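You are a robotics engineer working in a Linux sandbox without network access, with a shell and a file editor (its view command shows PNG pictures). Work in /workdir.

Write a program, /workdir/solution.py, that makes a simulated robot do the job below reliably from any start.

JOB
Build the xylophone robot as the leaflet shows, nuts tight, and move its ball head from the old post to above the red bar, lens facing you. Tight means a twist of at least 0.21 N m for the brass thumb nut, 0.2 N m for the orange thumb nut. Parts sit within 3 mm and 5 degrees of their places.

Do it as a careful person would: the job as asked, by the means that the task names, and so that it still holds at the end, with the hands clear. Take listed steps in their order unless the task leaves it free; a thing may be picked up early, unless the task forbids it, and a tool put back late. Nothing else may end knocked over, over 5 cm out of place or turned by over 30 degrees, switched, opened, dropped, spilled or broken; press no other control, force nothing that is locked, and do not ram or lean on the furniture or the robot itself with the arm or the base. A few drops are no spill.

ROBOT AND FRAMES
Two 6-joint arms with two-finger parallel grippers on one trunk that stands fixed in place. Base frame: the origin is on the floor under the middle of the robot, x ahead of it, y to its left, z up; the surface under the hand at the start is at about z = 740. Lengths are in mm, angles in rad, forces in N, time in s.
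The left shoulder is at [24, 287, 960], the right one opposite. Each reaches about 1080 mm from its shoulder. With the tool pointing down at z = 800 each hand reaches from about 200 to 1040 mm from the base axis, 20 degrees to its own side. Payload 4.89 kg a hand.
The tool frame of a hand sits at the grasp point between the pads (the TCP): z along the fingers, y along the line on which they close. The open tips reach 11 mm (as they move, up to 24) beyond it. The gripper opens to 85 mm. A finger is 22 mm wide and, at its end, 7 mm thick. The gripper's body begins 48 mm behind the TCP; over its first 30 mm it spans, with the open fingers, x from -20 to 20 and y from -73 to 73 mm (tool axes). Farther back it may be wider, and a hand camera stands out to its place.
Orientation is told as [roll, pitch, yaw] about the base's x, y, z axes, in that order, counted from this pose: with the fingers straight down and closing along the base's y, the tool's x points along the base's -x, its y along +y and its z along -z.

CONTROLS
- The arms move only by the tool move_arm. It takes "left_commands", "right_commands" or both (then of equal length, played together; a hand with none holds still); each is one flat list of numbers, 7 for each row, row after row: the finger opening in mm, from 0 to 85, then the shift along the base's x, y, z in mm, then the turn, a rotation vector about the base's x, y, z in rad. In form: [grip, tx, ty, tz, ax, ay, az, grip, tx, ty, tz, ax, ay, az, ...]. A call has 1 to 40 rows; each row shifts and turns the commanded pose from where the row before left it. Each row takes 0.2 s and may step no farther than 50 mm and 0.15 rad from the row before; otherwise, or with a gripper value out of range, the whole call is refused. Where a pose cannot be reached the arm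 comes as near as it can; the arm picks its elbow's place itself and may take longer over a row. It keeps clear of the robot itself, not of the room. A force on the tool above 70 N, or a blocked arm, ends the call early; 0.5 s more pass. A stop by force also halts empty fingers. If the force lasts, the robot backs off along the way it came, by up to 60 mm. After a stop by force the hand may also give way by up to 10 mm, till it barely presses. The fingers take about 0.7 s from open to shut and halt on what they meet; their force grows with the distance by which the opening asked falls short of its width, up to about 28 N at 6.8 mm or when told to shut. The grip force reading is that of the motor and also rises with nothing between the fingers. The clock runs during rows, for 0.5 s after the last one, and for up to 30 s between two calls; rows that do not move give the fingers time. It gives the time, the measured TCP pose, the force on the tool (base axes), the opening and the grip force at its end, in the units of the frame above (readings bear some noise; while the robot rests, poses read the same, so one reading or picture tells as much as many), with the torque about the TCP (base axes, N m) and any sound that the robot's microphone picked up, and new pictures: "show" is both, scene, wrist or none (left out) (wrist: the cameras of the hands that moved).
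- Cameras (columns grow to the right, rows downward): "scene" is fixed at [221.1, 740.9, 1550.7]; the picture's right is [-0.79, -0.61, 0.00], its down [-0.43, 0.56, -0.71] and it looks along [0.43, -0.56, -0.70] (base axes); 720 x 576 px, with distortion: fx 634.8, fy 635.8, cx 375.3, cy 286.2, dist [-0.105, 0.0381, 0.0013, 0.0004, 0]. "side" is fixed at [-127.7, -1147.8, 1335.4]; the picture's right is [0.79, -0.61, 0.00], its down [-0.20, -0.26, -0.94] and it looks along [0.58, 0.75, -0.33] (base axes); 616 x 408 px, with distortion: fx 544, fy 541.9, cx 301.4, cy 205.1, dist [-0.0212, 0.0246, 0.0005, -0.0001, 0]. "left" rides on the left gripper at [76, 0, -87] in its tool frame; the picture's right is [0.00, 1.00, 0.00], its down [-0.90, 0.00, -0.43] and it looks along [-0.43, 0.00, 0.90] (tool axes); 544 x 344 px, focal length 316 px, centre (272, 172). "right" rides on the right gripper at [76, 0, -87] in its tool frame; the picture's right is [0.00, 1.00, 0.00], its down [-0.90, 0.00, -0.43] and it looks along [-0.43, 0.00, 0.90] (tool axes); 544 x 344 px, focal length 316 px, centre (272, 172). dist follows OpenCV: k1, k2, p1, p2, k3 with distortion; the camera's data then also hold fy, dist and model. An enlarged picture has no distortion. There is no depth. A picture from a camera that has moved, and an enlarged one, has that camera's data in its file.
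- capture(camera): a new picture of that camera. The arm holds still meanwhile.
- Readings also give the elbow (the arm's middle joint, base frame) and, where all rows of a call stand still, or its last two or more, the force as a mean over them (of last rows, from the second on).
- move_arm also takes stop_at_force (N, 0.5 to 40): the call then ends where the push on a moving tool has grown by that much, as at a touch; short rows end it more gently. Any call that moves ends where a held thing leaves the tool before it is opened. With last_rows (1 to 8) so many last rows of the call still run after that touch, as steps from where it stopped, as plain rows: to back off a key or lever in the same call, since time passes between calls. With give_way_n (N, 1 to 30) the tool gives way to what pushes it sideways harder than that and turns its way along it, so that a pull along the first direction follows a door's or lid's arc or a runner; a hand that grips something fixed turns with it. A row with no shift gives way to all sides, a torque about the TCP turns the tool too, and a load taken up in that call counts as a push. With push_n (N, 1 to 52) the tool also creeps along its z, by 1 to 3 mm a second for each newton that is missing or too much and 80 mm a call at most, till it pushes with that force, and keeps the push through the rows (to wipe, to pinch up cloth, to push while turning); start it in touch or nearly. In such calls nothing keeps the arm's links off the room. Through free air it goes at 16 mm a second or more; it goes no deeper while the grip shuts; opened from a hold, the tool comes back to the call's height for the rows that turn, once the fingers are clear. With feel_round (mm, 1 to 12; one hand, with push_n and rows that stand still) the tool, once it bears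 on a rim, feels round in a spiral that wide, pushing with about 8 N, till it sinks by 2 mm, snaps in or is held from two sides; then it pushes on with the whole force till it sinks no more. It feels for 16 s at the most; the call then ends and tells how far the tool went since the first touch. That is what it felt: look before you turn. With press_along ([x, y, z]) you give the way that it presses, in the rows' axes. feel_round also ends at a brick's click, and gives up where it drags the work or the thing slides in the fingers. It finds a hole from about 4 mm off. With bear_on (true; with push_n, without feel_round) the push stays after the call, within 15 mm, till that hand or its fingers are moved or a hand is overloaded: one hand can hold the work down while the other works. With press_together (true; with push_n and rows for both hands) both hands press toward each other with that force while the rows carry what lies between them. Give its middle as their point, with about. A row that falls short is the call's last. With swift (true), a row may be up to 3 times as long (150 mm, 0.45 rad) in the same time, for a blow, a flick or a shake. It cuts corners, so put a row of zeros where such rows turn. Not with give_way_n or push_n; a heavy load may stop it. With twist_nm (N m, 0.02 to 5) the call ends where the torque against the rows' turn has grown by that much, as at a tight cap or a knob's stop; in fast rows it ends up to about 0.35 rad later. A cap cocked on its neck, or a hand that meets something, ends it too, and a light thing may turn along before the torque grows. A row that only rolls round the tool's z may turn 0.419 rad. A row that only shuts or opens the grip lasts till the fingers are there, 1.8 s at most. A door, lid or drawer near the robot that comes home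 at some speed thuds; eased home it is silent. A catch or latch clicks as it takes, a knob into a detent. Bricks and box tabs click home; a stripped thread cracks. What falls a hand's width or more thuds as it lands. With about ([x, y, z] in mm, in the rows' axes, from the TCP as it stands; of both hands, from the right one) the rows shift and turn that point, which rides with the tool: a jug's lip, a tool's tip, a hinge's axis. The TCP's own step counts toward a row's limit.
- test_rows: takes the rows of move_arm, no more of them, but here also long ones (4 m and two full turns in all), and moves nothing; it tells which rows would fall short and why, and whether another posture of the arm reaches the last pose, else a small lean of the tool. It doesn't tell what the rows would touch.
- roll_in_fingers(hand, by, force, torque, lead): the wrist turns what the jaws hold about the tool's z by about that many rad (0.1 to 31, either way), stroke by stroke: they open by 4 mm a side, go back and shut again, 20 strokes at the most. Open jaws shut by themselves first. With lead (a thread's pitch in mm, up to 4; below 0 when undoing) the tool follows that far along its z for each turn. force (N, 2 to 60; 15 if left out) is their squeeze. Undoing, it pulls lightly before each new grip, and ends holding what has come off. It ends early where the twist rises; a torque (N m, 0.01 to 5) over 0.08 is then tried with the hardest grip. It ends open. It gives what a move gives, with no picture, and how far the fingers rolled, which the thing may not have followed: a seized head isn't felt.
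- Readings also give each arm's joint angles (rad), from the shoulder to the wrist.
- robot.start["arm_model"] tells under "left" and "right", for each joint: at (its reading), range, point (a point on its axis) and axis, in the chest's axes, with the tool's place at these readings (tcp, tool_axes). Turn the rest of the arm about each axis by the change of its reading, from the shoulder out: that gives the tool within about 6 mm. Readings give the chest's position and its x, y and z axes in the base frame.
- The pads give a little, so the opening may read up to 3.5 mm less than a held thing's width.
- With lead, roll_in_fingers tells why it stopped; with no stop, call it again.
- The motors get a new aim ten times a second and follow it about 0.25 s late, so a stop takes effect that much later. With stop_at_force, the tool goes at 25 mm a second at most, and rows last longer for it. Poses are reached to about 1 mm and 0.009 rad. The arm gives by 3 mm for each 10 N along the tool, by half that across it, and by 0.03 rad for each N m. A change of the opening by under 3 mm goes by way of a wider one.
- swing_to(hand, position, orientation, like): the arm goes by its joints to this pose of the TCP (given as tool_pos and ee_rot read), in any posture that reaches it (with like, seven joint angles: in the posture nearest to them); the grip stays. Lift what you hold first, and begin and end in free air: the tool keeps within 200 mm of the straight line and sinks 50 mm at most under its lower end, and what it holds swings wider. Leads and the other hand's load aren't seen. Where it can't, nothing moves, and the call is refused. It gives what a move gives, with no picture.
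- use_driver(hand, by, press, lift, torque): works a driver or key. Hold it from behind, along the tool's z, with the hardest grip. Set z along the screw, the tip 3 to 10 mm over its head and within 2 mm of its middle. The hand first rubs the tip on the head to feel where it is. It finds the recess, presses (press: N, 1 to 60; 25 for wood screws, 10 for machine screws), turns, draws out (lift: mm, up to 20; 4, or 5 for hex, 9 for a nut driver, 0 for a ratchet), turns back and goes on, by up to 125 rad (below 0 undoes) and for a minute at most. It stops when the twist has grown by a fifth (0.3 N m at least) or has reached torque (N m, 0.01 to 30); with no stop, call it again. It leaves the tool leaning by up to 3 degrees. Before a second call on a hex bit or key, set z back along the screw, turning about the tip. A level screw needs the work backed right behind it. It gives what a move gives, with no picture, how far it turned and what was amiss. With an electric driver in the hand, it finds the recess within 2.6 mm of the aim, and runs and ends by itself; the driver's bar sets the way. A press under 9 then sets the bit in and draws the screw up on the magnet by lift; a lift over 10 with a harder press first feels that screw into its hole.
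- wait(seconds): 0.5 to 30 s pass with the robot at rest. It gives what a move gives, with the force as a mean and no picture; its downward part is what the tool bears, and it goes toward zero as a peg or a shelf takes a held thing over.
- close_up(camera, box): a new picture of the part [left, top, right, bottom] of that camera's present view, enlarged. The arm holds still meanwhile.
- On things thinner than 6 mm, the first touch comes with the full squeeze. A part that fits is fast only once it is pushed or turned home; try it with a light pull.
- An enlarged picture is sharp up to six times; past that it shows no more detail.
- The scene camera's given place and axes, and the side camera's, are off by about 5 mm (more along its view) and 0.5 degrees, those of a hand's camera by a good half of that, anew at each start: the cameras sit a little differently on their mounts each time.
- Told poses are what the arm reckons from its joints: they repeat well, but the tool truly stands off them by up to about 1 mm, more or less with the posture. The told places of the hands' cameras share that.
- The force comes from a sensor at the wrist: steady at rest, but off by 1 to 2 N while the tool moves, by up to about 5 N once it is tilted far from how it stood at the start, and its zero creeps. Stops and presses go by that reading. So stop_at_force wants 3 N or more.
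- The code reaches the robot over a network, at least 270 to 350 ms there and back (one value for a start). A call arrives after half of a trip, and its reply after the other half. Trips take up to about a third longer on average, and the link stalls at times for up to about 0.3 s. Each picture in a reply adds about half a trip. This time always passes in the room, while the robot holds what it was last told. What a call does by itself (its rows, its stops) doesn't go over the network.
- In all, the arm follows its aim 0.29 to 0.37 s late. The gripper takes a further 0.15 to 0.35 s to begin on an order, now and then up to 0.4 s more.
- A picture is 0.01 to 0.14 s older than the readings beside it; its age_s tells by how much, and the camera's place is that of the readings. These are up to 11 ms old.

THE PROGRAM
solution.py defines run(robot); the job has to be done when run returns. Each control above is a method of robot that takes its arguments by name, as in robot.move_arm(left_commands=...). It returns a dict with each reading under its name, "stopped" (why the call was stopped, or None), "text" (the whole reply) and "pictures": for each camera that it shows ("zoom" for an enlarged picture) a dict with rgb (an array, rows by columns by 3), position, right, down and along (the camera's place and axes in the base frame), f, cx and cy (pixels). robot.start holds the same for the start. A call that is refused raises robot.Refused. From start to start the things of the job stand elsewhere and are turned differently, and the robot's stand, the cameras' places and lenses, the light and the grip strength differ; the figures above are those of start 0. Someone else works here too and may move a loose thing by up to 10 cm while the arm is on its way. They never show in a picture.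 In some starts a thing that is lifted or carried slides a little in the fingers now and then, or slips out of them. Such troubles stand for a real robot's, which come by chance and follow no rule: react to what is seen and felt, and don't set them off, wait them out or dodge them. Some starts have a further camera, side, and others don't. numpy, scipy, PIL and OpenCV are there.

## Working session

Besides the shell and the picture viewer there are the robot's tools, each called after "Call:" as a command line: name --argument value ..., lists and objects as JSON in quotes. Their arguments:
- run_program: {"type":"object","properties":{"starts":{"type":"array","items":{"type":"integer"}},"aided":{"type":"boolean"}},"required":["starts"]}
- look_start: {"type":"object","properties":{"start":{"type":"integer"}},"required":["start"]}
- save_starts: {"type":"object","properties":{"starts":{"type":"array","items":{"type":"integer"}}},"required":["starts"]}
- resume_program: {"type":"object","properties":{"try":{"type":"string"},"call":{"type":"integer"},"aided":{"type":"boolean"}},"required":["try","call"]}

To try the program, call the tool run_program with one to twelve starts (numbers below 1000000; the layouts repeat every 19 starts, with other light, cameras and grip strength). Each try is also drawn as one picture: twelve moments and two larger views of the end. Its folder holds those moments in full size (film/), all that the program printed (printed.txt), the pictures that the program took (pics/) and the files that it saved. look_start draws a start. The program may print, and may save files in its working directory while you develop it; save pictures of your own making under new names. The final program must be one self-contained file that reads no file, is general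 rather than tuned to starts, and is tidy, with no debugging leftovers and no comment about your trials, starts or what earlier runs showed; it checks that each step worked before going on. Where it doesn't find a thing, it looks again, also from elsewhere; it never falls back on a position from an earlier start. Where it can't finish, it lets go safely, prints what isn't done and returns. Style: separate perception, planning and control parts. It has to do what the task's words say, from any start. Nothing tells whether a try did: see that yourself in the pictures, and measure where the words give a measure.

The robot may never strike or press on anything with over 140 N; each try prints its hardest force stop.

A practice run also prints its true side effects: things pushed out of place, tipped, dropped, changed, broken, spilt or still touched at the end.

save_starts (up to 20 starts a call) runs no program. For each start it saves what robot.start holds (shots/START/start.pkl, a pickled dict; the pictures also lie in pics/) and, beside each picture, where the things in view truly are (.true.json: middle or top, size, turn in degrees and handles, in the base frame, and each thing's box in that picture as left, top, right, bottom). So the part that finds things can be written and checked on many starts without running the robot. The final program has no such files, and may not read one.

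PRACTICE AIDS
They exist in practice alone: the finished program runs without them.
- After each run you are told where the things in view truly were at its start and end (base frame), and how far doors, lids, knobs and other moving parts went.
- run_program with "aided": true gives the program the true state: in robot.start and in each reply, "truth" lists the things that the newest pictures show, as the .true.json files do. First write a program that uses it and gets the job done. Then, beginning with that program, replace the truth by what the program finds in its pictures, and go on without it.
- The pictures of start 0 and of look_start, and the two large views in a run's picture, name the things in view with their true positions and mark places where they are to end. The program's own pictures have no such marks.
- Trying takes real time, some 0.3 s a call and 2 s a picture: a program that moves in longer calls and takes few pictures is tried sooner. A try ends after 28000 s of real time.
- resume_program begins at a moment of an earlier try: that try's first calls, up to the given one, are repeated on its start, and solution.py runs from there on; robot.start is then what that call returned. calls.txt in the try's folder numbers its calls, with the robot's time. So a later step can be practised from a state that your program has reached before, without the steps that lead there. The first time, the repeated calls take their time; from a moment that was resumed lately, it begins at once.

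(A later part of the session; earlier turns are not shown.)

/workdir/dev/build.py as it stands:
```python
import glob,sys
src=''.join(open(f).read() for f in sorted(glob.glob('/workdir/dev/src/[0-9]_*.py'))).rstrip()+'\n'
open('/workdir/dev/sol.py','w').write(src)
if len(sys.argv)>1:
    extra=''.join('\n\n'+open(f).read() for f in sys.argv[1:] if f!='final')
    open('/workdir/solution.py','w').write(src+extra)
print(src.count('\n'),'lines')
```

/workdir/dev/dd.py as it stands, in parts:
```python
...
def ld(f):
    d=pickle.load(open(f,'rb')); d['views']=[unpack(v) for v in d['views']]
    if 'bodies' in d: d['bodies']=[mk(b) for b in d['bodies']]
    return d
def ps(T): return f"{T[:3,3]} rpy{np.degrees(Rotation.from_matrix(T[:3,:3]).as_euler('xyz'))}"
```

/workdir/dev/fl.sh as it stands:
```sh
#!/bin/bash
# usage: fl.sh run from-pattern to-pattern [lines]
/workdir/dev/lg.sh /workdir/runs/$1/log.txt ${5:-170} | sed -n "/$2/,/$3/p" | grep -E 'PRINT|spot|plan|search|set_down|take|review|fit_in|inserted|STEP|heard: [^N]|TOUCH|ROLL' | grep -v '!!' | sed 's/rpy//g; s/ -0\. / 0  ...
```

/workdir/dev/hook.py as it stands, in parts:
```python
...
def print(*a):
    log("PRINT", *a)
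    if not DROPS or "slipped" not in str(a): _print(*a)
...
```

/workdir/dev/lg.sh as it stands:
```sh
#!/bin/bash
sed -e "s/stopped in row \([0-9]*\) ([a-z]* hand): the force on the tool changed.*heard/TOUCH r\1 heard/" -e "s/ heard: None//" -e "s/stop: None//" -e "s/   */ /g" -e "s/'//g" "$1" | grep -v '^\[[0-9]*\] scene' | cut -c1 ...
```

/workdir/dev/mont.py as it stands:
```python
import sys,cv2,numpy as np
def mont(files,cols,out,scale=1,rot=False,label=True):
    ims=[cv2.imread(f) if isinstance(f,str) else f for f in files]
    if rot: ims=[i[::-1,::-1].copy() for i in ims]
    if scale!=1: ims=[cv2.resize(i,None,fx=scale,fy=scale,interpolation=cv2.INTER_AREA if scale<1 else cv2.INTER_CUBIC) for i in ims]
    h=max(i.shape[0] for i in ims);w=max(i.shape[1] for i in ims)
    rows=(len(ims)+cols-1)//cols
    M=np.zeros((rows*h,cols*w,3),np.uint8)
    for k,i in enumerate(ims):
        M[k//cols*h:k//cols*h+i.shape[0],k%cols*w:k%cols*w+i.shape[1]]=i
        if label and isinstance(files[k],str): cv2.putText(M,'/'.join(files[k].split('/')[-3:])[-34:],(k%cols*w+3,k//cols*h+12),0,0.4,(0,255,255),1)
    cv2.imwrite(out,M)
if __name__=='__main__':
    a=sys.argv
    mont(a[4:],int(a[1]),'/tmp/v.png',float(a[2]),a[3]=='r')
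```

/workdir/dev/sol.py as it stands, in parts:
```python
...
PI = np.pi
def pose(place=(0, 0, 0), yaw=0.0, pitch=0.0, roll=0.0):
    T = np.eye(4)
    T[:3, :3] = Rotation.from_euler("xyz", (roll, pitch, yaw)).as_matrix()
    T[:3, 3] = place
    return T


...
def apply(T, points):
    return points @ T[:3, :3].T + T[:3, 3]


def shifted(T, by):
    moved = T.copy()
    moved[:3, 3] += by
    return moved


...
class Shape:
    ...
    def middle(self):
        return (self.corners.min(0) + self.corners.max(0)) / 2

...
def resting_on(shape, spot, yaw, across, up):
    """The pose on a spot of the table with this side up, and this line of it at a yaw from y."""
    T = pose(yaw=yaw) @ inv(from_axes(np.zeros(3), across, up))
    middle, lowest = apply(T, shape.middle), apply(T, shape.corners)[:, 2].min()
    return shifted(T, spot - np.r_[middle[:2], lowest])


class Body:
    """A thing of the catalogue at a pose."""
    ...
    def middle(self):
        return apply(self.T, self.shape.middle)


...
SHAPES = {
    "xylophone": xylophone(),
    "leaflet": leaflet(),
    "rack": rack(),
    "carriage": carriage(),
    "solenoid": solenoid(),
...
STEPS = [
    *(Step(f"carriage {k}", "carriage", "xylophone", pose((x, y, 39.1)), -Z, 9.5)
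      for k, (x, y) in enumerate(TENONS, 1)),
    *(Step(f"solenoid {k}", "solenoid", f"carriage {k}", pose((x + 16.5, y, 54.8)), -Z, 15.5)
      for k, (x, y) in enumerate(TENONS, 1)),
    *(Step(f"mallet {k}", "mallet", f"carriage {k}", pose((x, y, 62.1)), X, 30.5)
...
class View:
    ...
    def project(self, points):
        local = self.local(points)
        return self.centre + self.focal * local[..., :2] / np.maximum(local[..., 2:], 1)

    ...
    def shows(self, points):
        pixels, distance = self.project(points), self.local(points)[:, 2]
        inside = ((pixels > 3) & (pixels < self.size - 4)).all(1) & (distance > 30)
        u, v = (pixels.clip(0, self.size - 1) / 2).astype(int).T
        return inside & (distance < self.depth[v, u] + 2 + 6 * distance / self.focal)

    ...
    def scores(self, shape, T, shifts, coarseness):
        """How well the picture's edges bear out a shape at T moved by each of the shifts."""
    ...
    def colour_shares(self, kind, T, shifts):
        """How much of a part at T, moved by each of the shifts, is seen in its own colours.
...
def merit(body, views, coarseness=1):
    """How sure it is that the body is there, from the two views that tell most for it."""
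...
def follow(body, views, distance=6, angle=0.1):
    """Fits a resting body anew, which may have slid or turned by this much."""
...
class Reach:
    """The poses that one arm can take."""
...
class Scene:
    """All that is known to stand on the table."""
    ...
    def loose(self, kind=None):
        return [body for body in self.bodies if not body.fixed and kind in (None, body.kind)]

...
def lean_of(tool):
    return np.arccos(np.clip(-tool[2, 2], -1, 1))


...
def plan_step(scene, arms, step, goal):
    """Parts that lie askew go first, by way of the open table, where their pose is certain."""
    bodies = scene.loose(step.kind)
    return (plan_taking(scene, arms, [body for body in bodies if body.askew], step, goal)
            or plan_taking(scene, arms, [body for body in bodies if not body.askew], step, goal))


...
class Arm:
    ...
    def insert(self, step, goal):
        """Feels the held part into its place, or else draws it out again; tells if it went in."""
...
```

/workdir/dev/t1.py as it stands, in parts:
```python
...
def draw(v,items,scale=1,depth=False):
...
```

```bash
cd /workdir; cat dev/src/4_search.py; cat dev/hook.py; cat dev/go.sh dev/ed.py dev/dd.py dev/t7.py dev/t3.py
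```

```text
ON_TABLE = (3, 3, 0, 0, 0, 0.1)  # slack of a thing whose height and lean are known
ASKEW = (3, 3, 2, 0.1, 0.1, 0.1)


class Ground:
    """The heights of all that a falling part may come to lie on."""

    STEP = 2

    def __init__(self, bodies):
        cells = table_points(self.STEP)
        heights = np.zeros(len(cells), np.float32)
        for body in bodies:
            if body.kind != "leaflet" and apply(body.T, body.shape.corners)[:, 2].min() < 45:
                near = norm((cells - body.middle)[:, :2], axis=1) < body.shape.radius
                tops = body.shape.tops(apply(inv(body.T), cells[near]), body.T[2, :3])
                heights[near] = np.maximum(heights[near], tops)
        self.heights = heights.reshape(len(np.arange(*TABLE[:, 0], self.STEP)), -1)

    def under(self, spots, offsets=np.zeros((1, 3))):
        """The height under each of the spots, moved by each of the offsets."""
        spots, offsets = (spots[:, :2] - TABLE[0]) / self.STEP, offsets[:, :2] / self.STEP
        i, j = (np.add.outer(a, b).clip(0, count - 1) for a, b, count in
                zip(spots.T.round().astype(int), offsets.T.round().astype(int), self.heights.shape))
        return self.heights[i, j]

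    def settle(self, shape, T, spots):
        """The spots raised to where a shape at T would touch down, and whether it stays there."""
        points = apply(T, shape.skin(5))
        depths = self.under(spots, points) - np.float32(points[:, 2])
        heights = depths.max(1)
        arms = (points - apply(T, shape.core).mean(0))[:, :2] @ circle(1, sides=8).T
        props = np.float32(depths > heights[:, None] - 2) @ np.float32(arms > -0.12 * shape.radius)
        return spots + heights[:, None] * Z, props.all(1)


def is_level(kind, T):
    """Whether a part at this pose could lie flat on the table."""
    if kind == "mallet":
        return abs(T[2, 0] + MALLET_SLOPE) < 0.01
    return abs(T[2, :3]).max() > 0.999


def ways_to_lie(kind):
    """A part's poses with each side up that may come to the top when it falls."""
    shape = SHAPES[kind]

    def tilts(across, first, last):
        width = np.ptp(shape.corners - np.outer(shape.corners @ across, across), axis=0).max()
        step = PI / 2 / np.ceil(width / 7)
        angles = [angle for angle in span(PI, step)[1:] if first <= angle <= last]
        return [(across, np.cos(a) * Z + np.sin(a) * np.cross(across, Z)) for a in angles]

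    if kind == "mallet":
        sides = [(Y, unit(Z - slope * X)) for slope in span(0.63, MALLET_SLOPE)]
    elif kind == "head":
        sides = [side for axis in at_height(circle(1, sides=20)[:10], 0)
                 for side in tilts(axis, -PI, PI)]
    elif KIT[kind].repeats:
        sides = tilts(Y, -PI, PI) + tilts(X, -PI, PI)
    else:
        sides = tilts(Y, 0, PI / 2 + 0.01 if kind in ("column", "collar") else PI + 0.01)
    sides = {tuple(up.round(3)): (across, up) for across, up in sides}.values()
    return [(kind, resting_on(shape, np.zeros(3), 0, *side)) for side in sides]


def headings_of(kind, rest):
    """A resting pose turned every way about z, in steps that a picture can tell apart."""
    shape, repeats = SHAPES[kind], KIT[kind].repeats if abs(rest[2, 2]) > 0.999 else 1
    count = int(2 * PI * shape.radius / 5 / repeats) if repeats else 1
    centred = shifted(rest, -apply(rest, shape.middle) * [1, 1, 0])
    return [pose(yaw=2 * PI * k / count / max(1, repeats)) @ centred for k in range(count)]


def candidates(view, kind, poses, places, stable):
    """The likeliest pose on each patch of the table, of each pose moved to each of its places."""
    shares = np.zeros(stable.shape)
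    for k in np.flatnonzero(stable.any(1)):
        shares[k, stable[k]] = view.colour_shares(kind, poses[k], places[k, stable[k]])
    patches = np.round(places[0, :, :2] / 24) @ [1, 1000]
    for patch in np.unique(patches[shares.max(0) > 0.4]):
        local, best = shares[:, patches == patch], (0.3, None)
        for k in np.flatnonzero(local.max(1) > max(0.4, 0.8 * local.max())):
            here = places[k, patches == patch]
            middle = here.mean(0)
            scores = view.scores(SHAPES[kind], shifted(poses[k], middle), here - middle, 3)
            scores *= np.minimum(1, local[k] / 0.55)
            if scores.max() > best[0]:
                best = scores.max(), shifted(poses[k], here[scores.argmax()])
        if best[1] is not None:
            yield best


def guesses(views, kind, rest, spots, ground):
    """Where each view suggests a part that rests in this way, on the ground if one is given."""
    shape, poses = SHAPES[kind], headings_of(kind, rest)
    middles = spots + apply(poses[0], shape.middle) + (ground.under(spots) * Z if ground else 0)
    hollow = max(0, shape.distance(shape.middle[None])[0]) + (15 if ground else 9)
    near = np.array([view.shows(middles + 10 * Z) & (view.way_to_paint(kind, middles) < hollow)
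                     for view in views])
    spots, near = spots[near.any(0)], near[:, near.any(0)]
    settled = [ground.settle(shape, T, spots) if ground else (spots, np.ones(len(spots), bool))
               for T in poses]
    places, stable = (np.array(column) for column in zip(*settled))
    return [guess for view, mask in zip(views, near)
            for guess in candidates(view, kind, poses, places[:, mask], stable[:, mask])]


def merit(body, views, coarseness=1):
    """How sure it is that the body is there, from the two views that tell most for it."""
    here, votes = np.zeros((1, 3)), [0.0] * (not views)
    for view in views:
        edges = view.scores(body.shape, body.T, here, coarseness)[0]
        colour = view.colour_shares(body.kind, body.T, here)[0]
        votes.append(max(edges * min(1, colour / 0.55), 2 * edges - 1))
    return float(np.mean(sorted(votes)[-2:]))


def overlap(first, second):
    if norm(first.middle - second.middle) > first.shape.radius + second.shape.radius:
        return False
    return any(a.shape.distance(apply(inv(a.T) @ b.T, b.shape.core)).min() < -1
               for a, b in ((first, second), (second, first)))


def likeliest_twin(kind, T, views):
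    """Of the poses in which a part fills the same room, the one that explains the most edges."""
    def evidence(twin):
        fit = refine(shape, twin, views, [0.2] * 3 + [0] * 3, reaches=[0.8])
        return fit.seen * (fit.support - 0.5) + 5 * (twin is T)

    shape = SHAPES[kind]
    if kind != "carriage":
        return T
    return max([T] + [turned(shape, T, axis, [PI])[0] for axis in T[:3, :3].T], key=evidence)


def fit_at_rest(body, T, views, reaches):
    fit = refine(body.shape, T, views, ASKEW if body.askew else ON_TABLE, None, reaches)
    T = likeliest_twin(body.kind, fit.T, views)
    if body.kind == "mallet":
        across = unit(np.cross(Z, T[:3, 0]))
        T = from_axes(T[:3, 3], across, np.cross(T[:3, 0], across))
    return fit._replace(T=T)


def seeing(views, body):
    core = apply(body.T, body.shape.core)
    return [view for view in views if view.shows(core + 10 * Z).mean() > 0.7]


def detect(views, rests, spots, known, ground=None):
    """The things that the views show on the spots, the surest first, none within a known one.

    rests lists the ways in which they may lie, as pairs of a kind and a pose. Without a ground
    they lie on the table.
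    """
    for body in [] if ground else known:
        near = norm(spots - body.middle, axis=1) < body.shape.radius
        near[near] = body.shape.distance(apply(inv(body.T), spots[near] + 4 * Z)) < 3
        spots = spots[~near]
    found = []
    for kind in dict(rests):
        bodies, scores, tried = [], [], []
        for rest in (rest for other, rest in rests if other == kind):
            for score, T in guesses(views, kind, rest, spots, ground):
                lowest = apply(T, SHAPES[kind].corners)[:, 2].min()
                askew = ground is not None and (lowest > 1 or not is_level(kind, T))
                bodies.append(Body(kind, T, askew=askew))
                scores.append(merit(bodies[-1], seeing(views, bodies[-1]), 3) if ground else score)
        for body in (bodies[k] for k in np.argsort(scores)[::-1]):
            core = apply(body.T, body.shape.core)
            if len(tried) > (40 if ground else 6 * KIT[kind].count + 4):
                break
            if (any(norm(core - other, axis=1).mean() < (4 if ground else 8) for other in tried)
                    or any(overlap(body, other) for other in known)):
                continue
            tried.append(core)
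            witnesses = seeing(views, body)
            if witnesses:
                body.T = fit_at_rest(body, body.T, witnesses, (3, 2, 1)).T
                body.sureness = merit(body, witnesses) - 0.03 * body.askew
                found.append(body)
    return winners(found)


def winners(bodies):
    """The bodies that no surer one is in the way of, the surest first."""
    kept = []
    for body in sorted(bodies, key=lambda body: -body.sureness):
        if body.sureness > 0.2 and not any(overlap(body, other) for other in kept):
            kept.append(body)
    return kept


def find_fallen(scene, rests, views, spots):
    """The parts that seem to rest on the spots in one of these ways, on the table or on things."""
    things = [(TRIM, np.eye(4))] + [(body.shape, body.T) for body in scene.bodies]
    return detect([view.overlook(things) for view in views], rests, spots, scene.bodies,
                  Ground(scene.bodies))


def find_leaflet(views):
    shape = SHAPES["leaflet"]
    places = grid((80, 140), span(120, 60) + 60, span(0.25, 0.02))
    poses = [pose((x, y, 0), yaw) for x, y, yaw in places]
    T = best_of(shape, views, poses, grid(span(32, 4), span(32, 4), [0]), 5)
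    return refine(shape, T, views, (6, 6, 0, 0, 0, 0.03), reaches=(6, 4, 2))


def follow(body, views, distance=6, angle=0.1):
    """Fits a resting body anew, which may have slid or turned by this much."""
    is_round = not KIT[body.kind].repeats and abs(body.T[2, 2]) > 0.999
    angles = [0] if is_round else span(angle, 1.5 / body.shape.radius)
    shifts = grid(span(distance, 1.5), span(distance, 1.5), [0])
    T = best_of(body.shape, views, turned(body.shape, body.T, Z, angles), shifts, 1.5)
    return fit_at_rest(body, T, views, (2, 1.2, 0.7, 0.5))


def fit_in_hand(load, view, opening):
    """Fits a held part, which may have slid between the pads; the pose is in the tool's frame."""
    shape, T = load.shape, view.tool @ load.T
    pads = view.tool @ pose((0, 0, fingertip(opening) - 7))
    between_pads = apply(pads, grid(span(10, 2), [0], np.arange(-29, 7.0)))
    poses = [pads @ pose(pitch=a) @ inv(pads) @ T for a in span(0.45, 1.5 / shape.radius)]
    shifts = grid(span(12, 1.5), [0], span(15, 1.5)) @ pads[:3, :3].T
    slack = (1.5, 0.5, 1.5, 0.008, 0.04, 0.008)
    fit, moved = (refine(shape, guess, [view], slack, pads)
                  for guess in (T, best_of(shape, [view], poses, shifts, 1.5)))
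    if (moved.support > fit.support + 0.08
            and shape.distance(apply(inv(moved.T), between_pads)).min() < 0):
        fit = moved
    return fit._replace(T=inv(view.tool) @ fit.T)


def fit_in_place(kind, goal, way, views):
    """Fits a part that is on its seat; a link's sag is left out of the pose that it gives."""
    shape, is_round, sagging = SHAPES[kind], not KIT[kind].repeats, kind.endswith("link")
    edge = pose(18 * X * sagging)
    poses = [goal @ edge @ pose(pitch=sag) @ inv(edge) for sag in np.arange(1 + 10 * sagging) / 60]
    T = best_of(shape, views, poses, np.arange(-2.0, 20)[:, None] * -way, 1)
    turns = (0, 0, 0) if is_round else (0.005, 0.005 + 0.03 * sagging, 0.03)
    fit = refine(shape, T, views, (*(0.5 + abs(way)), *turns), T @ edge)
    level = pose(yaw=turn_between(goal, fit.T)[2]) @ shifted(goal, -goal[:3, 3])
    return fit._replace(T=shifted(level, (fit.T @ edge)[:3, 3]) @ inv(edge))


def spots_around(place, radius):
    spots = table_points(3)
    return spots[norm((spots - place)[:, :2], axis=1) < radius]


def review(scene, views, spots):
    """Brings the scene up to date with what the views show on these spots of the table."""
    doubtful = []
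    for body in scene.loose():
        witnesses = seeing(views, body)
        if witnesses and norm((spots - body.middle)[:, :2], axis=1).min() < 10:
            body.T, support, _ = follow(body, witnesses)
            body.sureness = max(merit(body, witnesses), support - 0.25)
            if body.sureness < 0.6:
                scene.bodies.remove(body)
                doubtful += [body] if body.sureness > 0.35 else []
    for body in winners(doubtful + detect(views, AS_LAID_OUT, spots, scene.bodies)):
        rivals = [other for other in scene.bodies if other.kind == body.kind
                  and other.sureness > body.sureness - 0.15]
        least = 0 if body in doubtful else 0.5
        if body.sureness > (least if len(rivals) < KIT[body.kind].count else 0.68):
            scene.bodies.append(body)


import pickle, time, traceback, os
np.set_printoptions(suppress=True, precision=2, linewidth=200)
LOG = []
CALLS = [0]
RESUME = None
DROPS = {}
SEED = 0
ARMED = [None]
RNG = [None]
def log(*a):
    LOG.append(f"[{CALLS[0]}] " + " ".join(str(x) for x in a))
    open("log.txt", "a").write(LOG[-1] + "\n")
import warnings; warnings.filterwarnings('ignore', 'Gimbal')
def ps(T):
    return f"{T[:3,3]} rpy{np.degrees(Rotation.from_matrix(T[:3,:3]).as_euler('xyz'))}"
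class Spy:
    def __init__(s, robot): s._r = robot; s.start = robot.start; s.Refused = robot.Refused; s.truth = {}
    def __getattr__(s, name):
        f = getattr(s._r, name)
        def g(**k):
            CALLS[0] += 1
            if name == "move_arm" and ARMED[0] is not None:
                key = "left_commands" if "left_commands" in k else "right_commands"
                rows = np.reshape(k[key], (-1, 7))
                if rows[0, 0] == 0 and abs(rows[:, 1:4]).sum() > 1:
                    n, w = ARMED[0]
                    if n >= len(rows): ARMED[0] = (n - len(rows), w)
                    else:
                        rows = np.r_[rows, np.zeros((max(0, n + 9 - len(rows)), 7))]
                        rows[n:n + 3, 0] = min(85, w + 8)
                        k = dict(k, **{key: [float(x) for x in rows.ravel()]}); ARMED[0] = None
                        log("   DROP at row", n)
            r = f(**k)
            if name in ("move_arm", "roll_in_fingers"):
                side = k.get("hand") or ("left" if "left_commands" in k else "right")
                opts = {a: b for a, b in k.items() if "commands" not in a and a != "press_along"}
                if opts or r["stopped"] or r.get("heard"):
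                    log("  ", name, side, opts, "t", r["time"], "pos", r[side + "_tool_pos"], "F", r[side + "_contact_force"], "w", r[side + "_gripper_width"], "stop:", r["stopped"], "heard:", r.get("heard"))
                if name == "roll_in_fingers": log("   ROLL", r[side + "_ft_torque"], {a: b for a, b in r.items() if not a.startswith(("left_", "right_", "chest", "text", "pictures", "stopped"))})
            return r
        return g
def wrap(cls, name, before=None, after=None):
    f = getattr(cls, name)
    def g(self, *a, **k):
        if before: before(self, *a, **k)
        try:
            r = f(self, *a, **k)
        except Setback as e:
            log("  !!", name, e); raise
        if after: after(self, r, *a, **k)
        return r
    setattr(cls, name, g)
def state(b):
    return pickle.dumps(dict(bodies=[vars(x) for x in b.scene.bodies], built={n: b.scene.bodies.index(x) for n, x in b.built.items()},
        arms=[{k: (vars(v) if isinstance(v, Body) else v) for k, v in vars(a).items() if k not in ("robot", "scene", "reply")} for a in b.arms], model=b.robot.start["arm_model"], calls=CALLS[0]))
def mk(d):
    x = Body(d["kind"], d["T"]); vars(x).update(d); return x
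def restore(b, path):
    d = pickle.load(open(path, "rb")); b.scene.bodies[:] = [mk(x) for x in d["bodies"]]
    b.built = {n: b.scene.bodies[i] for n, i in d["built"].items()}; CALLS[0] = d["calls"]
    b.robot.start = dict(b.robot.start, arm_model=d["model"])
    for a, v in zip(b.arms, d["arms"]):
        vars(a).update(v); a.load = mk(a.load) if a.load else None; a.reply = b.robot.start
def at_step(b, step):
    CUR[0] = step.name
    log("STEP", step.name, "cpu", round(time.process_time()), "t", max(a.reply["time"] for a in b.arms))
    open(f"ck_{CALLS[0]}.pkl", "wb").write(state(b))
def show_scene(b, *a):
    for a in b.arms: log(a.side, "frame", ps(a.frame), "mount", ps(a.mount))
    log("scene", "; ".join(f"{x.kind} {np.round(x.middle).astype(int)} {x.sureness:.2f}" for x in b.scene.bodies))
wrap(Builder, "do", before=at_step)
wrap(Builder, "get_to_know_the_table", after=show_scene)
wrap(Arm, "take", before=lambda a, body, g: log(" take", a.side, body.kind, ps(body.T), f"sure {body.sureness:.2f} cost {g.cost:.1f} w {g.width} open {g.opening} lean {lean_of(g.tool):.2f}"),
     after=lambda a, r, body, g: log("  held", ps(a.load.T), "w", a.read("gripper_width")))
def arm_drop(a, body, g):
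    if RNG[0] is None: RNG[0] = np.random.default_rng(SEED + int(abs(a.robot.start["left_tool_pos"][0] * 10)))
    if DROPS.get(CUR[0], 0) > 0 and FINAL[0]:
        DROPS[CUR[0]] -= 1; ARMED[0] = (int(RNG[0].integers(1, 12)), g.width); PENDING[0] = ARMED[0]; ARMED[0] = None
CUR, FINAL, PENDING = [None], [True], [None]
wrap(Arm, "take", before=arm_drop)
def gripped(a, r, opening):
    if opening == 0 and PENDING[0]: ARMED[0], PENDING[0] = PENDING[0], None
    elif opening: ARMED[0] = None
wrap(Arm, "set_grip", after=gripped)
_plan_step = plan_step
def plan_step(*a):
    t = time.process_time(); p = _plan_step(*a); FINAL[0] = bool(p and p.is_final)
    if p is None or not p.is_final: log("   plan", None if p is None else f"regrasp {p.arm.side} cost {p.cost:.1f} lean {lean_of(p.grasp.tool):.2f} -> {ps(p.goal)}", f"cpu {time.process_time() - t:.0f}"); dump("plan", bodies=[dict(vars(b)) for b in a[0].bodies], views=[], step=a[2].name, goal=a[3], arms=[(x.side, x.frame, x.tool) for x in a[1]])
    return p
wrap(Arm, "insert", before=lambda a, st, goal: log(" insert goal", ps(goal), "base", (a.frame @ goal)[:3, 3]),
     after=lambda a, r, st, goal: log("  inserted", r, "off", ps(inv(goal) @ a.tool @ a.load.T), "F", a.force))
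wrap(Arm, "set_down", before=lambda a, goal: log(" set_down", ps(goal)))
wrap(Builder, "search", before=lambda b, *a: log(" search", a, b.scene.clue))
_ff = find_fallen
def find_fallen(scene, rests, views, spots):
    t = time.process_time(); kind = rests[0][0]
    dump("spot", kind=kind, bodies=[dict(vars(x)) for x in scene.bodies], views=[pack(v) for v in views], spots=spots if len(spots) < 30000 else None)
    r = _ff(scene, rests, views, spots)
    log("   spot", kind, len(rests), len(spots), f"cpu {time.process_time() - t:.0f}", " | ".join(f"{x.sureness:.2f} {np.round(x.middle)} up {x.T[2,:3].round(1)}" for x in r[:2]))
    return r
_print = print
def print(*a):
    log("PRINT", *a)
    if not DROPS or "slipped" not in str(a): _print(*a)
def spy_fn(name, fmt):
    f = globals()[name]
    def g(*a, **k):
        r = f(*a, **k); log("  ", name, fmt(r, *a, **k)); return r
    globals()[name] = g
def pack(v):
    names = {id(s): k for k, s in SHAPES.items()}; names.update({id(fingers(w)): w for w in range(86)})
    return dict(pic=dict(rgb=cv2.imencode(".png", v.rgb)[1], f=v.focal, cx=v.centre[0] + .5, cy=v.centre[1] + .5, position=v.told[:3, 3], right=v.told[:3, 0], down=v.told[:3, 1], along=v.told[:3, 2]),
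                camera=v.camera, tool=v.tool, blockers=[(names[id(s)], T) for s, T in v.blockers])
def dump(tag, **k):
    pickle.dump(k, open(f"d_{CALLS[0]:04d}_{tag}.pkl", "wb"))
def f_hand(r, load, view, opening):
    dump("hand", kind=load.kind, T=load.T, views=[pack(view)], opening=opening)
    return f"{load.kind} sup {r.support:.2f} seen {r.seen} d {(r.T - load.T)[:3,3]} {np.degrees(turn_between(load.T, r.T))}"
def f_place(r, kind, goal, way, views):
    dump("place", kind=kind, T=goal, way=way, views=[pack(v) for v in views])
    return f"{kind} sup {r.support:.2f} seen {r.seen} d {ps(inv(goal) @ r.T)}"
spy_fn("fit_in_hand", f_hand); spy_fn("fit_in_place", f_place)
_review = review
def review(scene, views, spots):
    before = {id(b): (b.kind, b.middle) for b in scene.loose()}
    dump("review", bodies=[dict(vars(b)) for b in scene.bodies], views=[pack(v) for v in views], spots=spots if len(spots) < 9000 else None)
    _review(scene, views, spots)
    now = {id(b): b for b in scene.loose()}
    ch = [f"-{k}{np.round(m)}" for i, (k, m) in before.items() if i not in now] + [f"+{b.kind}{np.round(b.middle)}{b.sureness:.2f}" for i, b in now.items() if i not in before]
    if ch and before: log("   review", *ch)
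spy_fn("calibrate", lambda r, *a: f"sup {r[2]:.2f}")
_reg = Arm.register
def reg(a, p):
    f = a.frame; _reg(a, p); log("   register", (a.frame - f)[:3, 3]) if norm(a.frame - f) > .6 else 0
Arm.register = reg
_rem = Builder.remeasure
def rem(b, body, arm, p):
    _rem(b, body, arm, p); n = [k for k, x in b.built.items() if x is body][0]
    log("   remeasure", n, ps(inv(PLACES[n]) @ body.T))
Builder.remeasure = rem
_run = run
def run(robot):
    if RESUME:
        Builder.get_to_know_the_table = lambda b: restore(b, RESUME)
        _do = Builder.do
        Builder.do = lambda b, st: None if st.name in b.built else _do(b, st)
    try:
        _run(Spy(robot))
    except Exception:
        robot.capture(camera="scene")
        log(traceback.format_exc()); print(traceback.format_exc())
    log("END cpu", round(time.process_time()))
#!/bin/bash
# usage: go.sh [checkpoint|-] [drops dict] [seed]
cd /workdir
cp dev/hook.py /tmp/hook.py
if [ -n "$1" ] && [ "$1" != - ]; then sed -i "s#^RESUME = None#RESUME = '/workdir/$1'#" /tmp/hook.py; fi
if [ -n "$2" ]; then sed -i "s#^DROPS = {}#DROPS = $2#; s#^SEED = 0#SEED = ${3:-0}#" /tmp/hook.py; fi
python3 dev/build.py /tmp/hook.py
python3 -c "import solution"
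def sub(p,old,new,count=1):
    s=open(p).read(); assert old in s,(p,old); open(p,'w').write(s.replace(old,new,count))
def between(p,a,b,new):
    s=open(p).read(); i=s.index(a); j=s.index(b,i) if b else len(s); open(p,'w').write(s[:i]+new+s[j:])
G,C,P,S,L,K,J=['/workdir/dev/src/'+n+'.py' for n in '1_geometry 2_catalogue 3_perception 4_search 5_planning 6_control 7_job'.split()]
import sys,glob; sys.path.insert(0,'/workdir/dev')
from t1 import *
np.set_printoptions(suppress=True,precision=2,linewidth=200)
def unpack(d):
    p=dict(d['pic']); p['rgb']=cv2.imdecode(p['rgb'],1)
    return View(p,d['camera'],d['tool'],[(SHAPES[k] if isinstance(k,str) else fingers(k),T) for k,T in d['blockers']])
def mk(d):
    x=Body(d['kind'],d['T']); vars(x).update(d); return x
def ld(f):
    d=pickle.load(open(f,'rb')); d['views']=[unpack(v) for v in d['views']]
    if 'bodies' in d: d['bodies']=[mk(b) for b in d['bodies']]
    return d
def ps(T): return f"{T[:3,3]} rpy{np.degrees(Rotation.from_matrix(T[:3,:3]).as_euler('xyz'))}"
import sys; sys.path.insert(0,'/workdir/dev')
from dd import *
mode=sys.argv[1]
for f in [g for a in sys.argv[2:] for g in sorted(glob.glob(a))]:
    d=ld(f); sc=Scene(); sc.bodies=d['bodies']; spots=table_points(3) if d['spots'] is None else d['spots']
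    if mode!='all' and len(spots)<1000: continue
    rests=ways_to_lie(d['kind'])
    if mode=='level': rests=[r for r in rests if abs(r[1][2,:3]).max()>0.999]
    t=time.time(); r=find_fallen(sc,rests,d['views'],spots)
    print(f[5:-9],d['kind'],len(spots),f"{time.time()-t:.0f}s"," | ".join(f"{x.sureness:.2f} {np.round(x.middle)} up {x.T[2,:3].round(1)}" for x in r[:3]),flush=True)
import sys; sys.path.insert(0,'dev')
from data import *
from truth import things
class FA:
    def __init__(s,side,F,sc):
        s.side=side; s.reach=Reach(side,apply(inv(F),np.array([60,420 if side=='left' else -420,960.])),sc); s.tool=inv(F)@tool_pose((430,620*s.reach.sign,1120))
LEAF={0:(118,64,0),3:(120,51,.01),4:(99,82,.02),5:(121,28,0),6:(107,85,-.02),9:(118,65,0),11:(123,85,.01),14:(109,86,-.06),15:(90,-56,.1),17:(106,52,-.07)}
for s in map(int,sys.argv[1:]):
    h=[t for t in things(s) if t['name']=='ball head'][0]; F=pose(np.r_[np.array(h['centre'][:2])+[-3.9,105.6],740])
    sc=Scene(); L=LEAF.get(s,(120,70,0)); sc.bodies+=true_bodies(s)+[Body('head',HEAD_AT_START),Body('leaflet',pose((L[0],L[1],0),L[2]),True)]
    arms=[FA('left',F,sc),FA('right',F,sc)]; built={'xylophone':sc.bodies[0]}; txt=[]; t0=time.time()
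    for st in STEPS:
        for k in range(4):
            p=plan_step(sc,arms,st,st.place)
            if p is None: txt.append(st.name+' NOPLAN'); break
            held=inv(p.grasp.tool)@p.body.T; sc.bodies.remove(p.body)
            skin=np.r_[hand_skin(int(p.grasp.width)),apply(held,SHAPES[st.kind].skin(4))]
            end=shifted(p.goal@inv(held),-(st.entry+14)*st.way if p.is_final else 20*Z)
            r=plan_route(sc,p.arm.reach,skin,backed_off(shifted(p.grasp.tool,20*Z),25),end)
            r0=plan_route(sc,p.arm.reach,hand_skin(p.grasp.opening),p.arm.tool,backed_off(p.grasp.tool,HOVER))
            p.arm.tool=backed_off(p.goal@inv(held),HOVER)
            b=Body(st.kind,p.goal,p.is_final); sc.bodies.append(b)
            if r is None or r0 is None or not p.is_final or p.grasp.cost>7: txt.append(f"{st.name}:{p.arm.side[0]} c{p.grasp.cost:.0f} w{p.grasp.width} lean{lean_of(p.grasp.tool):.1f}"+('' if p.is_final else ' REGRASP')+(' NOROUTE' if r is None else '')+(' NOROUTE0' if r0 is None else ''))
            if p.is_final: built[st.name]=b; break
        if st.name not in built: break
    print(s,f'{time.time()-t0:.0f}s',' | '.join(txt),flush=True)
```

```bash
cd /workdir; cat dev/t1.py | head -60; cat > dev/t8.py <<'E'
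import sys; sys.path.insert(0,'/workdir/dev')
from dd import *
class FA:
    def __init__(s,side,F,tool,sc):
        s.side=side; s.reach=Reach(side,apply(inv(F),np.array([60,420 if side=='left' else -420,960.])),sc); s.tool=tool
def load(f):
    d=ld(f); sc=Scene(); sc.bodies=d['bodies']; arms=[FA(*a,sc) for a in d['arms']]
    return sc,arms,[s for s in STEPS if s.name==d['step']][0],d['goal']
if __name__=='__main__':
  for f in [g for a in sys.argv[1:] for g in sorted(glob.glob(a))]:
    sc,arms,st,goal=load(f); t=time.time(); p=plan_step(sc,arms,st,goal)
    print(f[5:],st.name,[(ps(b.T),b.askew) for b in sc.loose(st.kind)],'->',None if p is None else f"{p.arm.side} final {p.is_final} cost {p.cost:.1f} w {p.grasp.width} lean {lean_of(p.grasp.tool):.2f} at {(inv(p.body.T)@p.grasp.tool)[:3,3]} goal {ps(p.goal)}",f'{time.time()-t:.0f}s',flush=True)
E
python3 dev/build.py; OMP_NUM_THREADS=1 python3 dev/t8.py runs/021_start1/d_0324_plan.pkl runs/021_start12/d_0357_plan.pkl; ls runs | tail -20; ls runs/021_start2 | grep plan
```

```text
import sys,pickle,time; sys.path.insert(0,'dev')
from sol import *
from mont import mont
np.set_printoptions(suppress=True,linewidth=200)
def load(f,frame,mount=np.eye(4),extra=[]):
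    d=pickle.load(open(f,'rb')); p=d['pic']; told=told_pose(p); tool=inv(frame)@told@inv(CAMERA_MOUNT)
    return View(p,inv(frame)@told@mount,tool,[(fingers(round(d['w'])),tool)]+extra)
def draw(v,items,scale=1,depth=False):
    im=v.rgb[:,:,::-1].copy()
    if depth:
        m=cv2.resize((v.depth<9000).astype(np.uint8),None,fx=2,fy=2,interpolation=cv2.INTER_NEAREST)>0; im[m]=im[m]//2+[0,0,100]
    im=cv2.resize(im,None,fx=scale,fy=scale,interpolation=cv2.INTER_CUBIC)
    for sh,T,*c in items:
        P,_=v.outline(sh,T,max(0.5,round(4*v.grain_size(apply(T,sh.middle))/scale,1)))
        for u in (v.project(apply(T,P))+.5)*scale-.5: cv2.circle(im,(int(round(u[0]*16)),int(round(u[1]*16))),10,c[0] if c else (0,255,0),-1,cv2.LINE_AA,4)
    return im
if __name__=='__main__':
  for s in range(19):
    d=pickle.load(open(f'shots/{s}/start.pkl','rb')); o=[]
    for h in('left','right'):
        p=d['pictures'][h]; v=View(p,told_pose(p),None,[]); F=find_red_bar(v,740)
        o.append(None if F is None else np.round(np.r_[F[:2,3],np.degrees(np.arctan2(F[1,0],F[0,0]))],1))
    print(s,*o)
  F=pose((738,-113,740),0.01); out=[]
  for h in('left','right'):
    for k in ('a','full'):
        vs=[load(f'runs/007_start0/{h}{i}_{k}.pkl',F) for i in range(5)]
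        t=time.time(); fr,m,sup=calibrate(vs,F,np.eye(4)); print(h,k,np.round(fr[:3,3],2),round(fr[1,0],4),np.round(m[:3,3],2),np.round(Rotation.from_matrix(m[:3,:3]).as_rotvec(),4),round(sup,2),round(time.time()-t,1))
        if k=='a': out+=[draw(v,[(SHAPES['xylophone'],np.eye(4))]) for v in vs[:3]]
  out+=[draw(load(f'runs/007_start0/gown{w}.pkl',F),[],depth=True) for w in(6,30,85)]
  mont(out,3,'/tmp/v.png',1.1)
1957 lines
021_start1/d_0324_plan.pkl mallet 3 [('[-28.99 270.3    2.92] rpy[ 0.    4.   -4.54]', False)] -> None 2s
021_start12/d_0357_plan.pkl mallet 3 [('[-178.83  433.26   46.93] rpy[  0.   -19.01   6.2 ]', True)] -> None 5s
017_start3
017_start7
017_start8
017_start9
018_start0
018_start3
018_start4
018_start6
018_start8
019_start1
019_start2
019_start5
020_start1
020_start12
020_start2
020_start5
021_start1
021_start12
021_start2
021_start5
d_0319_plan.pkl
d_0322_plan.pkl
d_0371_plan.pkl
d_0393_plan.pkl
d_0395_plan.pkl
d_0474_plan.pkl
d_0476_plan.pkl
d_0486_plan.pkl
d_0488_plan.pkl
d_0498_plan.pkl
d_0500_plan.pkl
d_0510_plan.pkl
d_0524_plan.pkl
d_0526_plan.pkl
d_0536_plan.pkl
d_0538_plan.pkl
d_0548_plan.pkl
d_0550_plan.pkl
d_0560_plan.pkl
d_0562_plan.pkl
d_0572_plan.pkl
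d_0574_plan.pkl
```

```bash
cd /workdir; ls runs/021_start2/*spot*; dev/fl.sh 021_start2 'STEP lower link' 'END' 70 220
```

```text
runs/021_start2/d_0076_spot.pkl
runs/021_start2/d_0082_spot.pkl
runs/021_start2/d_0131_spot.pkl
runs/021_start2/d_0137_spot.pkl
runs/021_start2/d_0166_spot.pkl
runs/021_start2/d_0172_spot.pkl
runs/021_start2/d_0202_spot.pkl
runs/021_start2/d_0208_spot.pkl
runs/021_start2/d_0238_spot.pkl
runs/021_start2/d_0244_spot.pkl
runs/021_start2/d_0277_spot.pkl
runs/021_start2/d_0283_spot.pkl
runs/021_start2/d_0313_spot.pkl
runs/021_start2/d_0319_spot.pkl
runs/021_start2/d_0365_spot.pkl
runs/021_start2/d_0371_spot.pkl
runs/021_start2/d_0387_spot.pkl
runs/021_start2/d_0393_spot.pkl
runs/021_start2/d_0442_spot.pkl
runs/021_start2/d_0449_spot.pkl
runs/021_start2/d_0456_spot.pkl
runs/021_start2/d_0462_spot.pkl
runs/021_start2/d_0468_spot.pkl
runs/021_start2/d_0474_spot.pkl
runs/021_start2/d_0518_spot.pkl
runs/021_start2/d_0524_spot.pkl
[427] STEP lower link cpu 425 t 1129.5
[430] take left lower link [-235.3 54.06 0 ] [ 0 0 115.77] sure 0.77 cost 1.7 w 28 open 42 lean 0.00
[436] PRINT the lower link slipped out of the fingers
[436] search (lower link, 0.4) [-121.08 27.3 116.95]
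[442] spot lower link 6 117480 cpu 144 0.48 [117 -89 14] up [0 1 0] | 0.45 [ 23 182 129] up [ 1 0 0]
[449] spot lower link 86 285 cpu 33 0.37 [120 -75 14] up [ 0 -1 0]
[456] spot lower link 86 283 cpu 51 0.25 [ 21 158 118] up [-1 0 -0.2] | 0.21 [ 12 191 127] up [-1 0 0]
[462] spot lower link 86 286 cpu 41 0.41 [120 127 14] up [0 1 0]
[462] spot lower link 86 13968 cpu 554 0.43 [62 3 47] up [-0.8 0 -0.6] | 0.42 [-252 87 20] up [-0 0.9 0.4]
[468] spot lower link 86 289 cpu 19 
[474] spot lower link 86 280 cpu 18 0.53 [-253 89 17] up [0 0.9 0.3]
[474] plan regrasp left cost 76.1 lean 0.45 -> [-257.57 72.5 13.8 ] [ 90 0 180] cpu 4
[476] plan regrasp left cost 76.7 lean 0.47 -> [-257.57 72.5 13.8 ] [ 90 0 180] cpu 3
[476] take left lower link [-260.33 40.62 8.97] [69.15 -1.53 99.11] sure 0.68 cost 14.7 w 12 open 26 lean 0.47
[480] set_down [-257.57 72.5 13.8 ] [ 90 0 180]
[482] fit_in_hand lower link sup 0.69 seen 246 d [ 0.33 -0.29 0.33] [-0.09 -1.3 0.14]
[486] plan regrasp left cost 69.7 lean 0.15 -> [-257.57 72.5 13.8 ] [ 90 0 180] cpu 4
[488] plan regrasp left cost 69.7 lean 0.15 -> [-257.57 72.5 13.8 ] [ 90 0 180] cpu 5
[488] take left lower link [-262.55 72.96 13.8 ] [ 90 0 -179.5] sure 0.57 cost 8.1 w 12 open 26 lean 0.15
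[492] set_down [-257.57 72.5 13.8 ] [ 90 0 180]
[494] fit_in_hand lower link sup 0.62 seen 280 d [ 0.11 -0.24 0.78] [-0.1 -1.52 0.11]
[496] move_arm left {stop_at_force: 3} t 1463.0 pos [438.8, 112.8, 773.7] F [0.7, 0.2, -0.9] w 12.0 stop: TOUCH r7
[498] plan regrasp left cost 69.7 lean 0.15 -> [-257.57 72.5 13.8 ] [ 90 0 180] cpu 4
[500] plan regrasp left cost 69.7 lean 0.15 -> [-257.57 72.5 13.8 ] [ 90 0 180] cpu 4
[500] take left lower link [-252.8 72.45 13.8 ] [ 90 0 -179.93] sure 0.55 cost 8.1 w 12 open 26 lean 0.15
[504] set_down [-257.57 72.5 13.8 ] [ 90 0 180]
[506] fit_in_hand lower link sup 0.59 seen 280 d [ 0.51 -0.29 0.42] [ 0.02 -1.21 -0.25]
[508] move_arm left {stop_at_force: 3} t 1490.0 pos [438.8, 113.2, 772.9] F [0.2, 0.5, 0.5] w 12.0 stop: TOUCH r7
[510] plan regrasp left cost 69.7 lean 0.15 -> [-257.57 72.5 13.8 ] [ 90 0 180] cpu 4
[512] PRINT the lower link is not as it was seen
[512] search (lower link, -0.4) [-295.3 90.56 13.8 ]
[518] spot lower link 6 117480 cpu 59 0.74 [-300 68 14] up [ 0 -1 0] | 0.38 [ 73 -50 58] up [-1 0 0]
[524] spot lower link 86 282 cpu 18 0.78 [-300 68 14] up [ 0 -1 0]
[524] plan regrasp left cost 70.2 lean 0.15 -> [-257.63 72.38 13.8 ] [-90 0 135] cpu 3
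[526] plan regrasp left cost 69.9 lean 0.15 -> [-257.63 72.38 13.8 ] [-90 0 135] cpu 4
[526] take left lower link [-258.28 85.46 13.8 ] [ -90 0 -179.55] sure 0.75 cost 8.1 w 12 open 26 lean 0.15
[530] set_down [-257.63 72.38 13.8 ] [-90 0 135]
[532] fit_in_hand lower link sup 0.90 seen 274 d [-0.84 -0.22 1.35] [ 0.07 -0.17 -0.1 ]
[534] move_arm left {stop_at_force: 3} t 1599.4 pos [445.3, 131.3, 772.1] F [0.2, 0.4, 0.1] w 12.0 stop: TOUCH r7
[536] plan regrasp left cost 69.9 lean 0.15 -> [-257.63 72.38 13.8 ] [-90 0 135] cpu 3
[538] plan regrasp left cost 69.9 lean 0.15 -> [-257.63 72.38 13.8 ] [-90 0 135] cpu 4
[538] take left lower link [-258.17 72.76 13.8 ] [-90 0 135.43] sure 0.74 cost 8.1 w 12 open 26 lean 0.15
[542] set_down [-257.63 72.38 13.8 ] [-90 0 135]
[544] fit_in_hand lower link sup 0.90 seen 271 d [-0.58 -0.16 1.29] [-0.01 -0.08 -0.1 ]
[546] move_arm left {stop_at_force: 3} t 1626.2 pos [445.9, 131.6, 772.4] F [0.0, 0.1, 0.1] w 12.0 stop: TOUCH r7
[548] plan regrasp left cost 69.9 lean 0.15 -> [-257.63 72.38 13.8 ] [-90 0 135] cpu 3
[550] plan regrasp left cost 69.9 lean 0.15 -> [-257.63 72.38 13.8 ] [-90 0 135] cpu 4
[550] take left lower link [-257.38 72.42 13.8 ] [-90 0 134.92] sure 0.75 cost 8.1 w 12 open 26 lean 0.15
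[554] set_down [-257.63 72.38 13.8 ] [-90 0 135]
[556] fit_in_hand lower link sup 0.86 seen 274 d [-0.44 -0.13 0.98] [ 0.04 -0.35 -0.1 ]
[558] move_arm left {stop_at_force: 3} t 1652.7 pos [446.4, 131.5, 772.1] F [-0.3, 0.1, -0.4] w 12.0 stop: TOUCH r7
[560] plan regrasp left cost 69.9 lean 0.15 -> [-257.63 72.38 13.8 ] [-90 0 135] cpu 4
[562] plan regrasp left cost 69.9 lean 0.15 -> [-257.63 72.38 13.8 ] [-90 0 135] cpu 4
[562] take left lower link [-256.83 72.42 13.8 ] [-90 0 134.85] sure 0.76 cost 8.1 w 12 open 26 lean 0.15
[566] set_down [-257.63 72.38 13.8 ] [-90 0 135]
[568] fit_in_hand lower link sup 0.88 seen 278 d [-0.32 0 1.27] [ 0.02 -0.15 0.22]
[570] move_arm left {stop_at_force: 3} t 1681.0 pos [446.0, 131.5, 772.6] F [-1.0, -0.3, 2.4] w 12.0 stop: TOUCH r7
[572] plan regrasp left cost 69.9 lean 0.15 -> [-257.63 72.38 13.8 ] [-90 0 135] cpu 5
[574] plan regrasp left cost 69.9 lean 0.15 -> [-257.63 72.38 13.8 ] [-90 0 135] cpu 6
[574] take left lower link [-257.61 72.71 13.8 ] [-90 0 135.03] sure 0.76 cost 8.1 w 12 open 26 lean 0.15
[578] set_down [-257.63 72.38 13.8 ] [-90 0 135]
[580] fit_in_hand lower link sup 0.84 seen 275 d [-0.5 -0.37 1.05] [ 0.03 -0.49 -0.25]
[582] move_arm left {stop_at_force: 3} t 1711.5 pos [445.5, 132.0, 772.4] F [-0.1, -0.4, 0.4] w 12.0 stop: TOUCH r7
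[584] PRINT giving up on the lower link
[585] PRINT not done: lower link, brass nut, upper link, orange nut, collar, head
```

```bash
cd /workdir; cat > /tmp/a.py <<'E'
import sys; sys.path.insert(0,'/workdir/dev')
from dd import *
d=ld('runs/021_start2/d_0474_spot.pkl'); e=ld('runs/021_start2/d_0442_spot.pkl'); sh=SHAPES['lower link']; ims=[]
for up in (Y,-Y):
  for yaw in (99,279):
    T=resting_on(sh,np.array([-253,89,0.]),np.radians(yaw)+0,np.cross(up,X),up); 
    T=pose((-253,89,0),np.radians(yaw))@shifted(pose(roll=PI/2*up[1]),0); T=shifted(T,np.r_[(np.array([-253,89])-apply(T,sh.middle)[:2]),13.8])
    b=Body('lower link',T); f=follow(b,d['views'],15,0.15); b.T=f.T
    print(up,yaw,ps(f.T),round(f.support,2),merit(b,d['views']),merit(b,e['views']))
    for v in d['views']+e['views']: print('   ',v.scores(sh,b.T,np.zeros((1,3)),1),v.scores(sh,b.T,np.zeros((1,3)),3),v.colour_shares('lower link',b.T,np.zeros((1,3))), v.shows(b.middle[None]))
    if f.support>0.6: ims+=[draw(v,[(sh,b.T)],1) for v in d['views']+e['views']]
mont(ims[:6],3,'/tmp/v.png',1.1)
E
OMP_NUM_THREADS=1 python3 /tmp/a.py
```

```text
[0. 1. 0.] 99 [-268.16   48.77   13.8 ] rpy[90.    0.   98.85] 0.32 0.4953598380088806 0.48881839080740974
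    [0.44] [0.5] [0.83] [ True]
    [0.45] [0.59] [0.94] [ True]
    [0.54] [0.56] [0.93] [ True]
    [0.74] [0.75] [0.5] [False]
    [0.25] [0.25] [0.64] [ True]
    [0.3] [0.3] [0.6] [ True]
[0. 1. 0.] 279 [-256.23  131.27   13.8 ] rpy[ 90.     0.   -81.96] 0.38 0.10575078869128851 0.017469205296887978
    [0.24] [0.31] [0.09] [ True]
    [0.46] [0.55] [0.] [ True]
    [0.59] [0.61] [0.] [ True]
    [0.31] [0.34] [0.02] [False]
    [0.46] [0.46] [0.03] [ True]
    [0.39] [0.39] [0.] [ True]
[-0. -1. -0.] 99 [-243.61   45.21   13.8 ] rpy[-90.     0.    98.34] 0.32 0.11506369770194212 0.01952403717257473
    [0.21] [0.32] [0.17] [ True]
    [0.49] [0.58] [0.01] [ True]
    [0.58] [0.61] [0.01] [ True]
    [0.45] [0.46] [0.01] [False]
    [0.45] [0.45] [0.04] [ True]
    [0.42] [0.42] [0.] [ True]
[-0. -1. -0.] 279 [-279.84  123.43   13.8 ] rpy[-90.     0.   -81.35] 0.34 0.5032725930213928 0.40838604668811335
    [0.45] [0.5] [0.8] [ True]
    [0.52] [0.67] [0.97] [ True]
    [0.49] [0.52] [0.91] [ True]
    [0.54] [0.52] [0.51] [False]
    [0.32] [0.32] [0.64] [ True]
    [0.3] [0.3] [0.58] [ True]Traceback (most recent call last):
  File "/tmp/a.py", line 12, in <module>
    mont(ims[:6],3,'/tmp/v.png',1.1)
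    ~~~~^^^^^^^^^^^^^^^^^^^^^^^^^^^^
  File "/workdir/dev/mont.py", line 6, in mont
    h=max(i.shape[0] for i in ims);w=max(i.shape[1] for i in ims)
ValueError: max() iterable argument is empty
```

```bash
cd /workdir; cat > /tmp/a.py <<'E'
import sys; sys.path.insert(0,'/workdir/dev')
from dd import *
d=ld('runs/021_start2/d_0474_spot.pkl'); sh=SHAPES['lower link']; ims=[]
T=pose((-260.33,40.62,8.97),np.radians(99.11),np.radians(-1.53),np.radians(69.15))
def crop(v,items):
    im=draw(v,items,3); c=(v.project(apply(T,sh.middle))*3).astype(int).clip([330,260],[544*3-330,344*3-260]); return im[c[1]-260:c[1]+260,c[0]-330:c[0]+330]
ims=[crop(v,[]) for v in d['views']]+[crop(v,[(sh,T)]) for v in d['views']]
mont(ims,3,'/tmp/v.png',0.9)
E
OMP_NUM_THREADS=1 python3 /tmp/a.py
```

```text
(no output)
```

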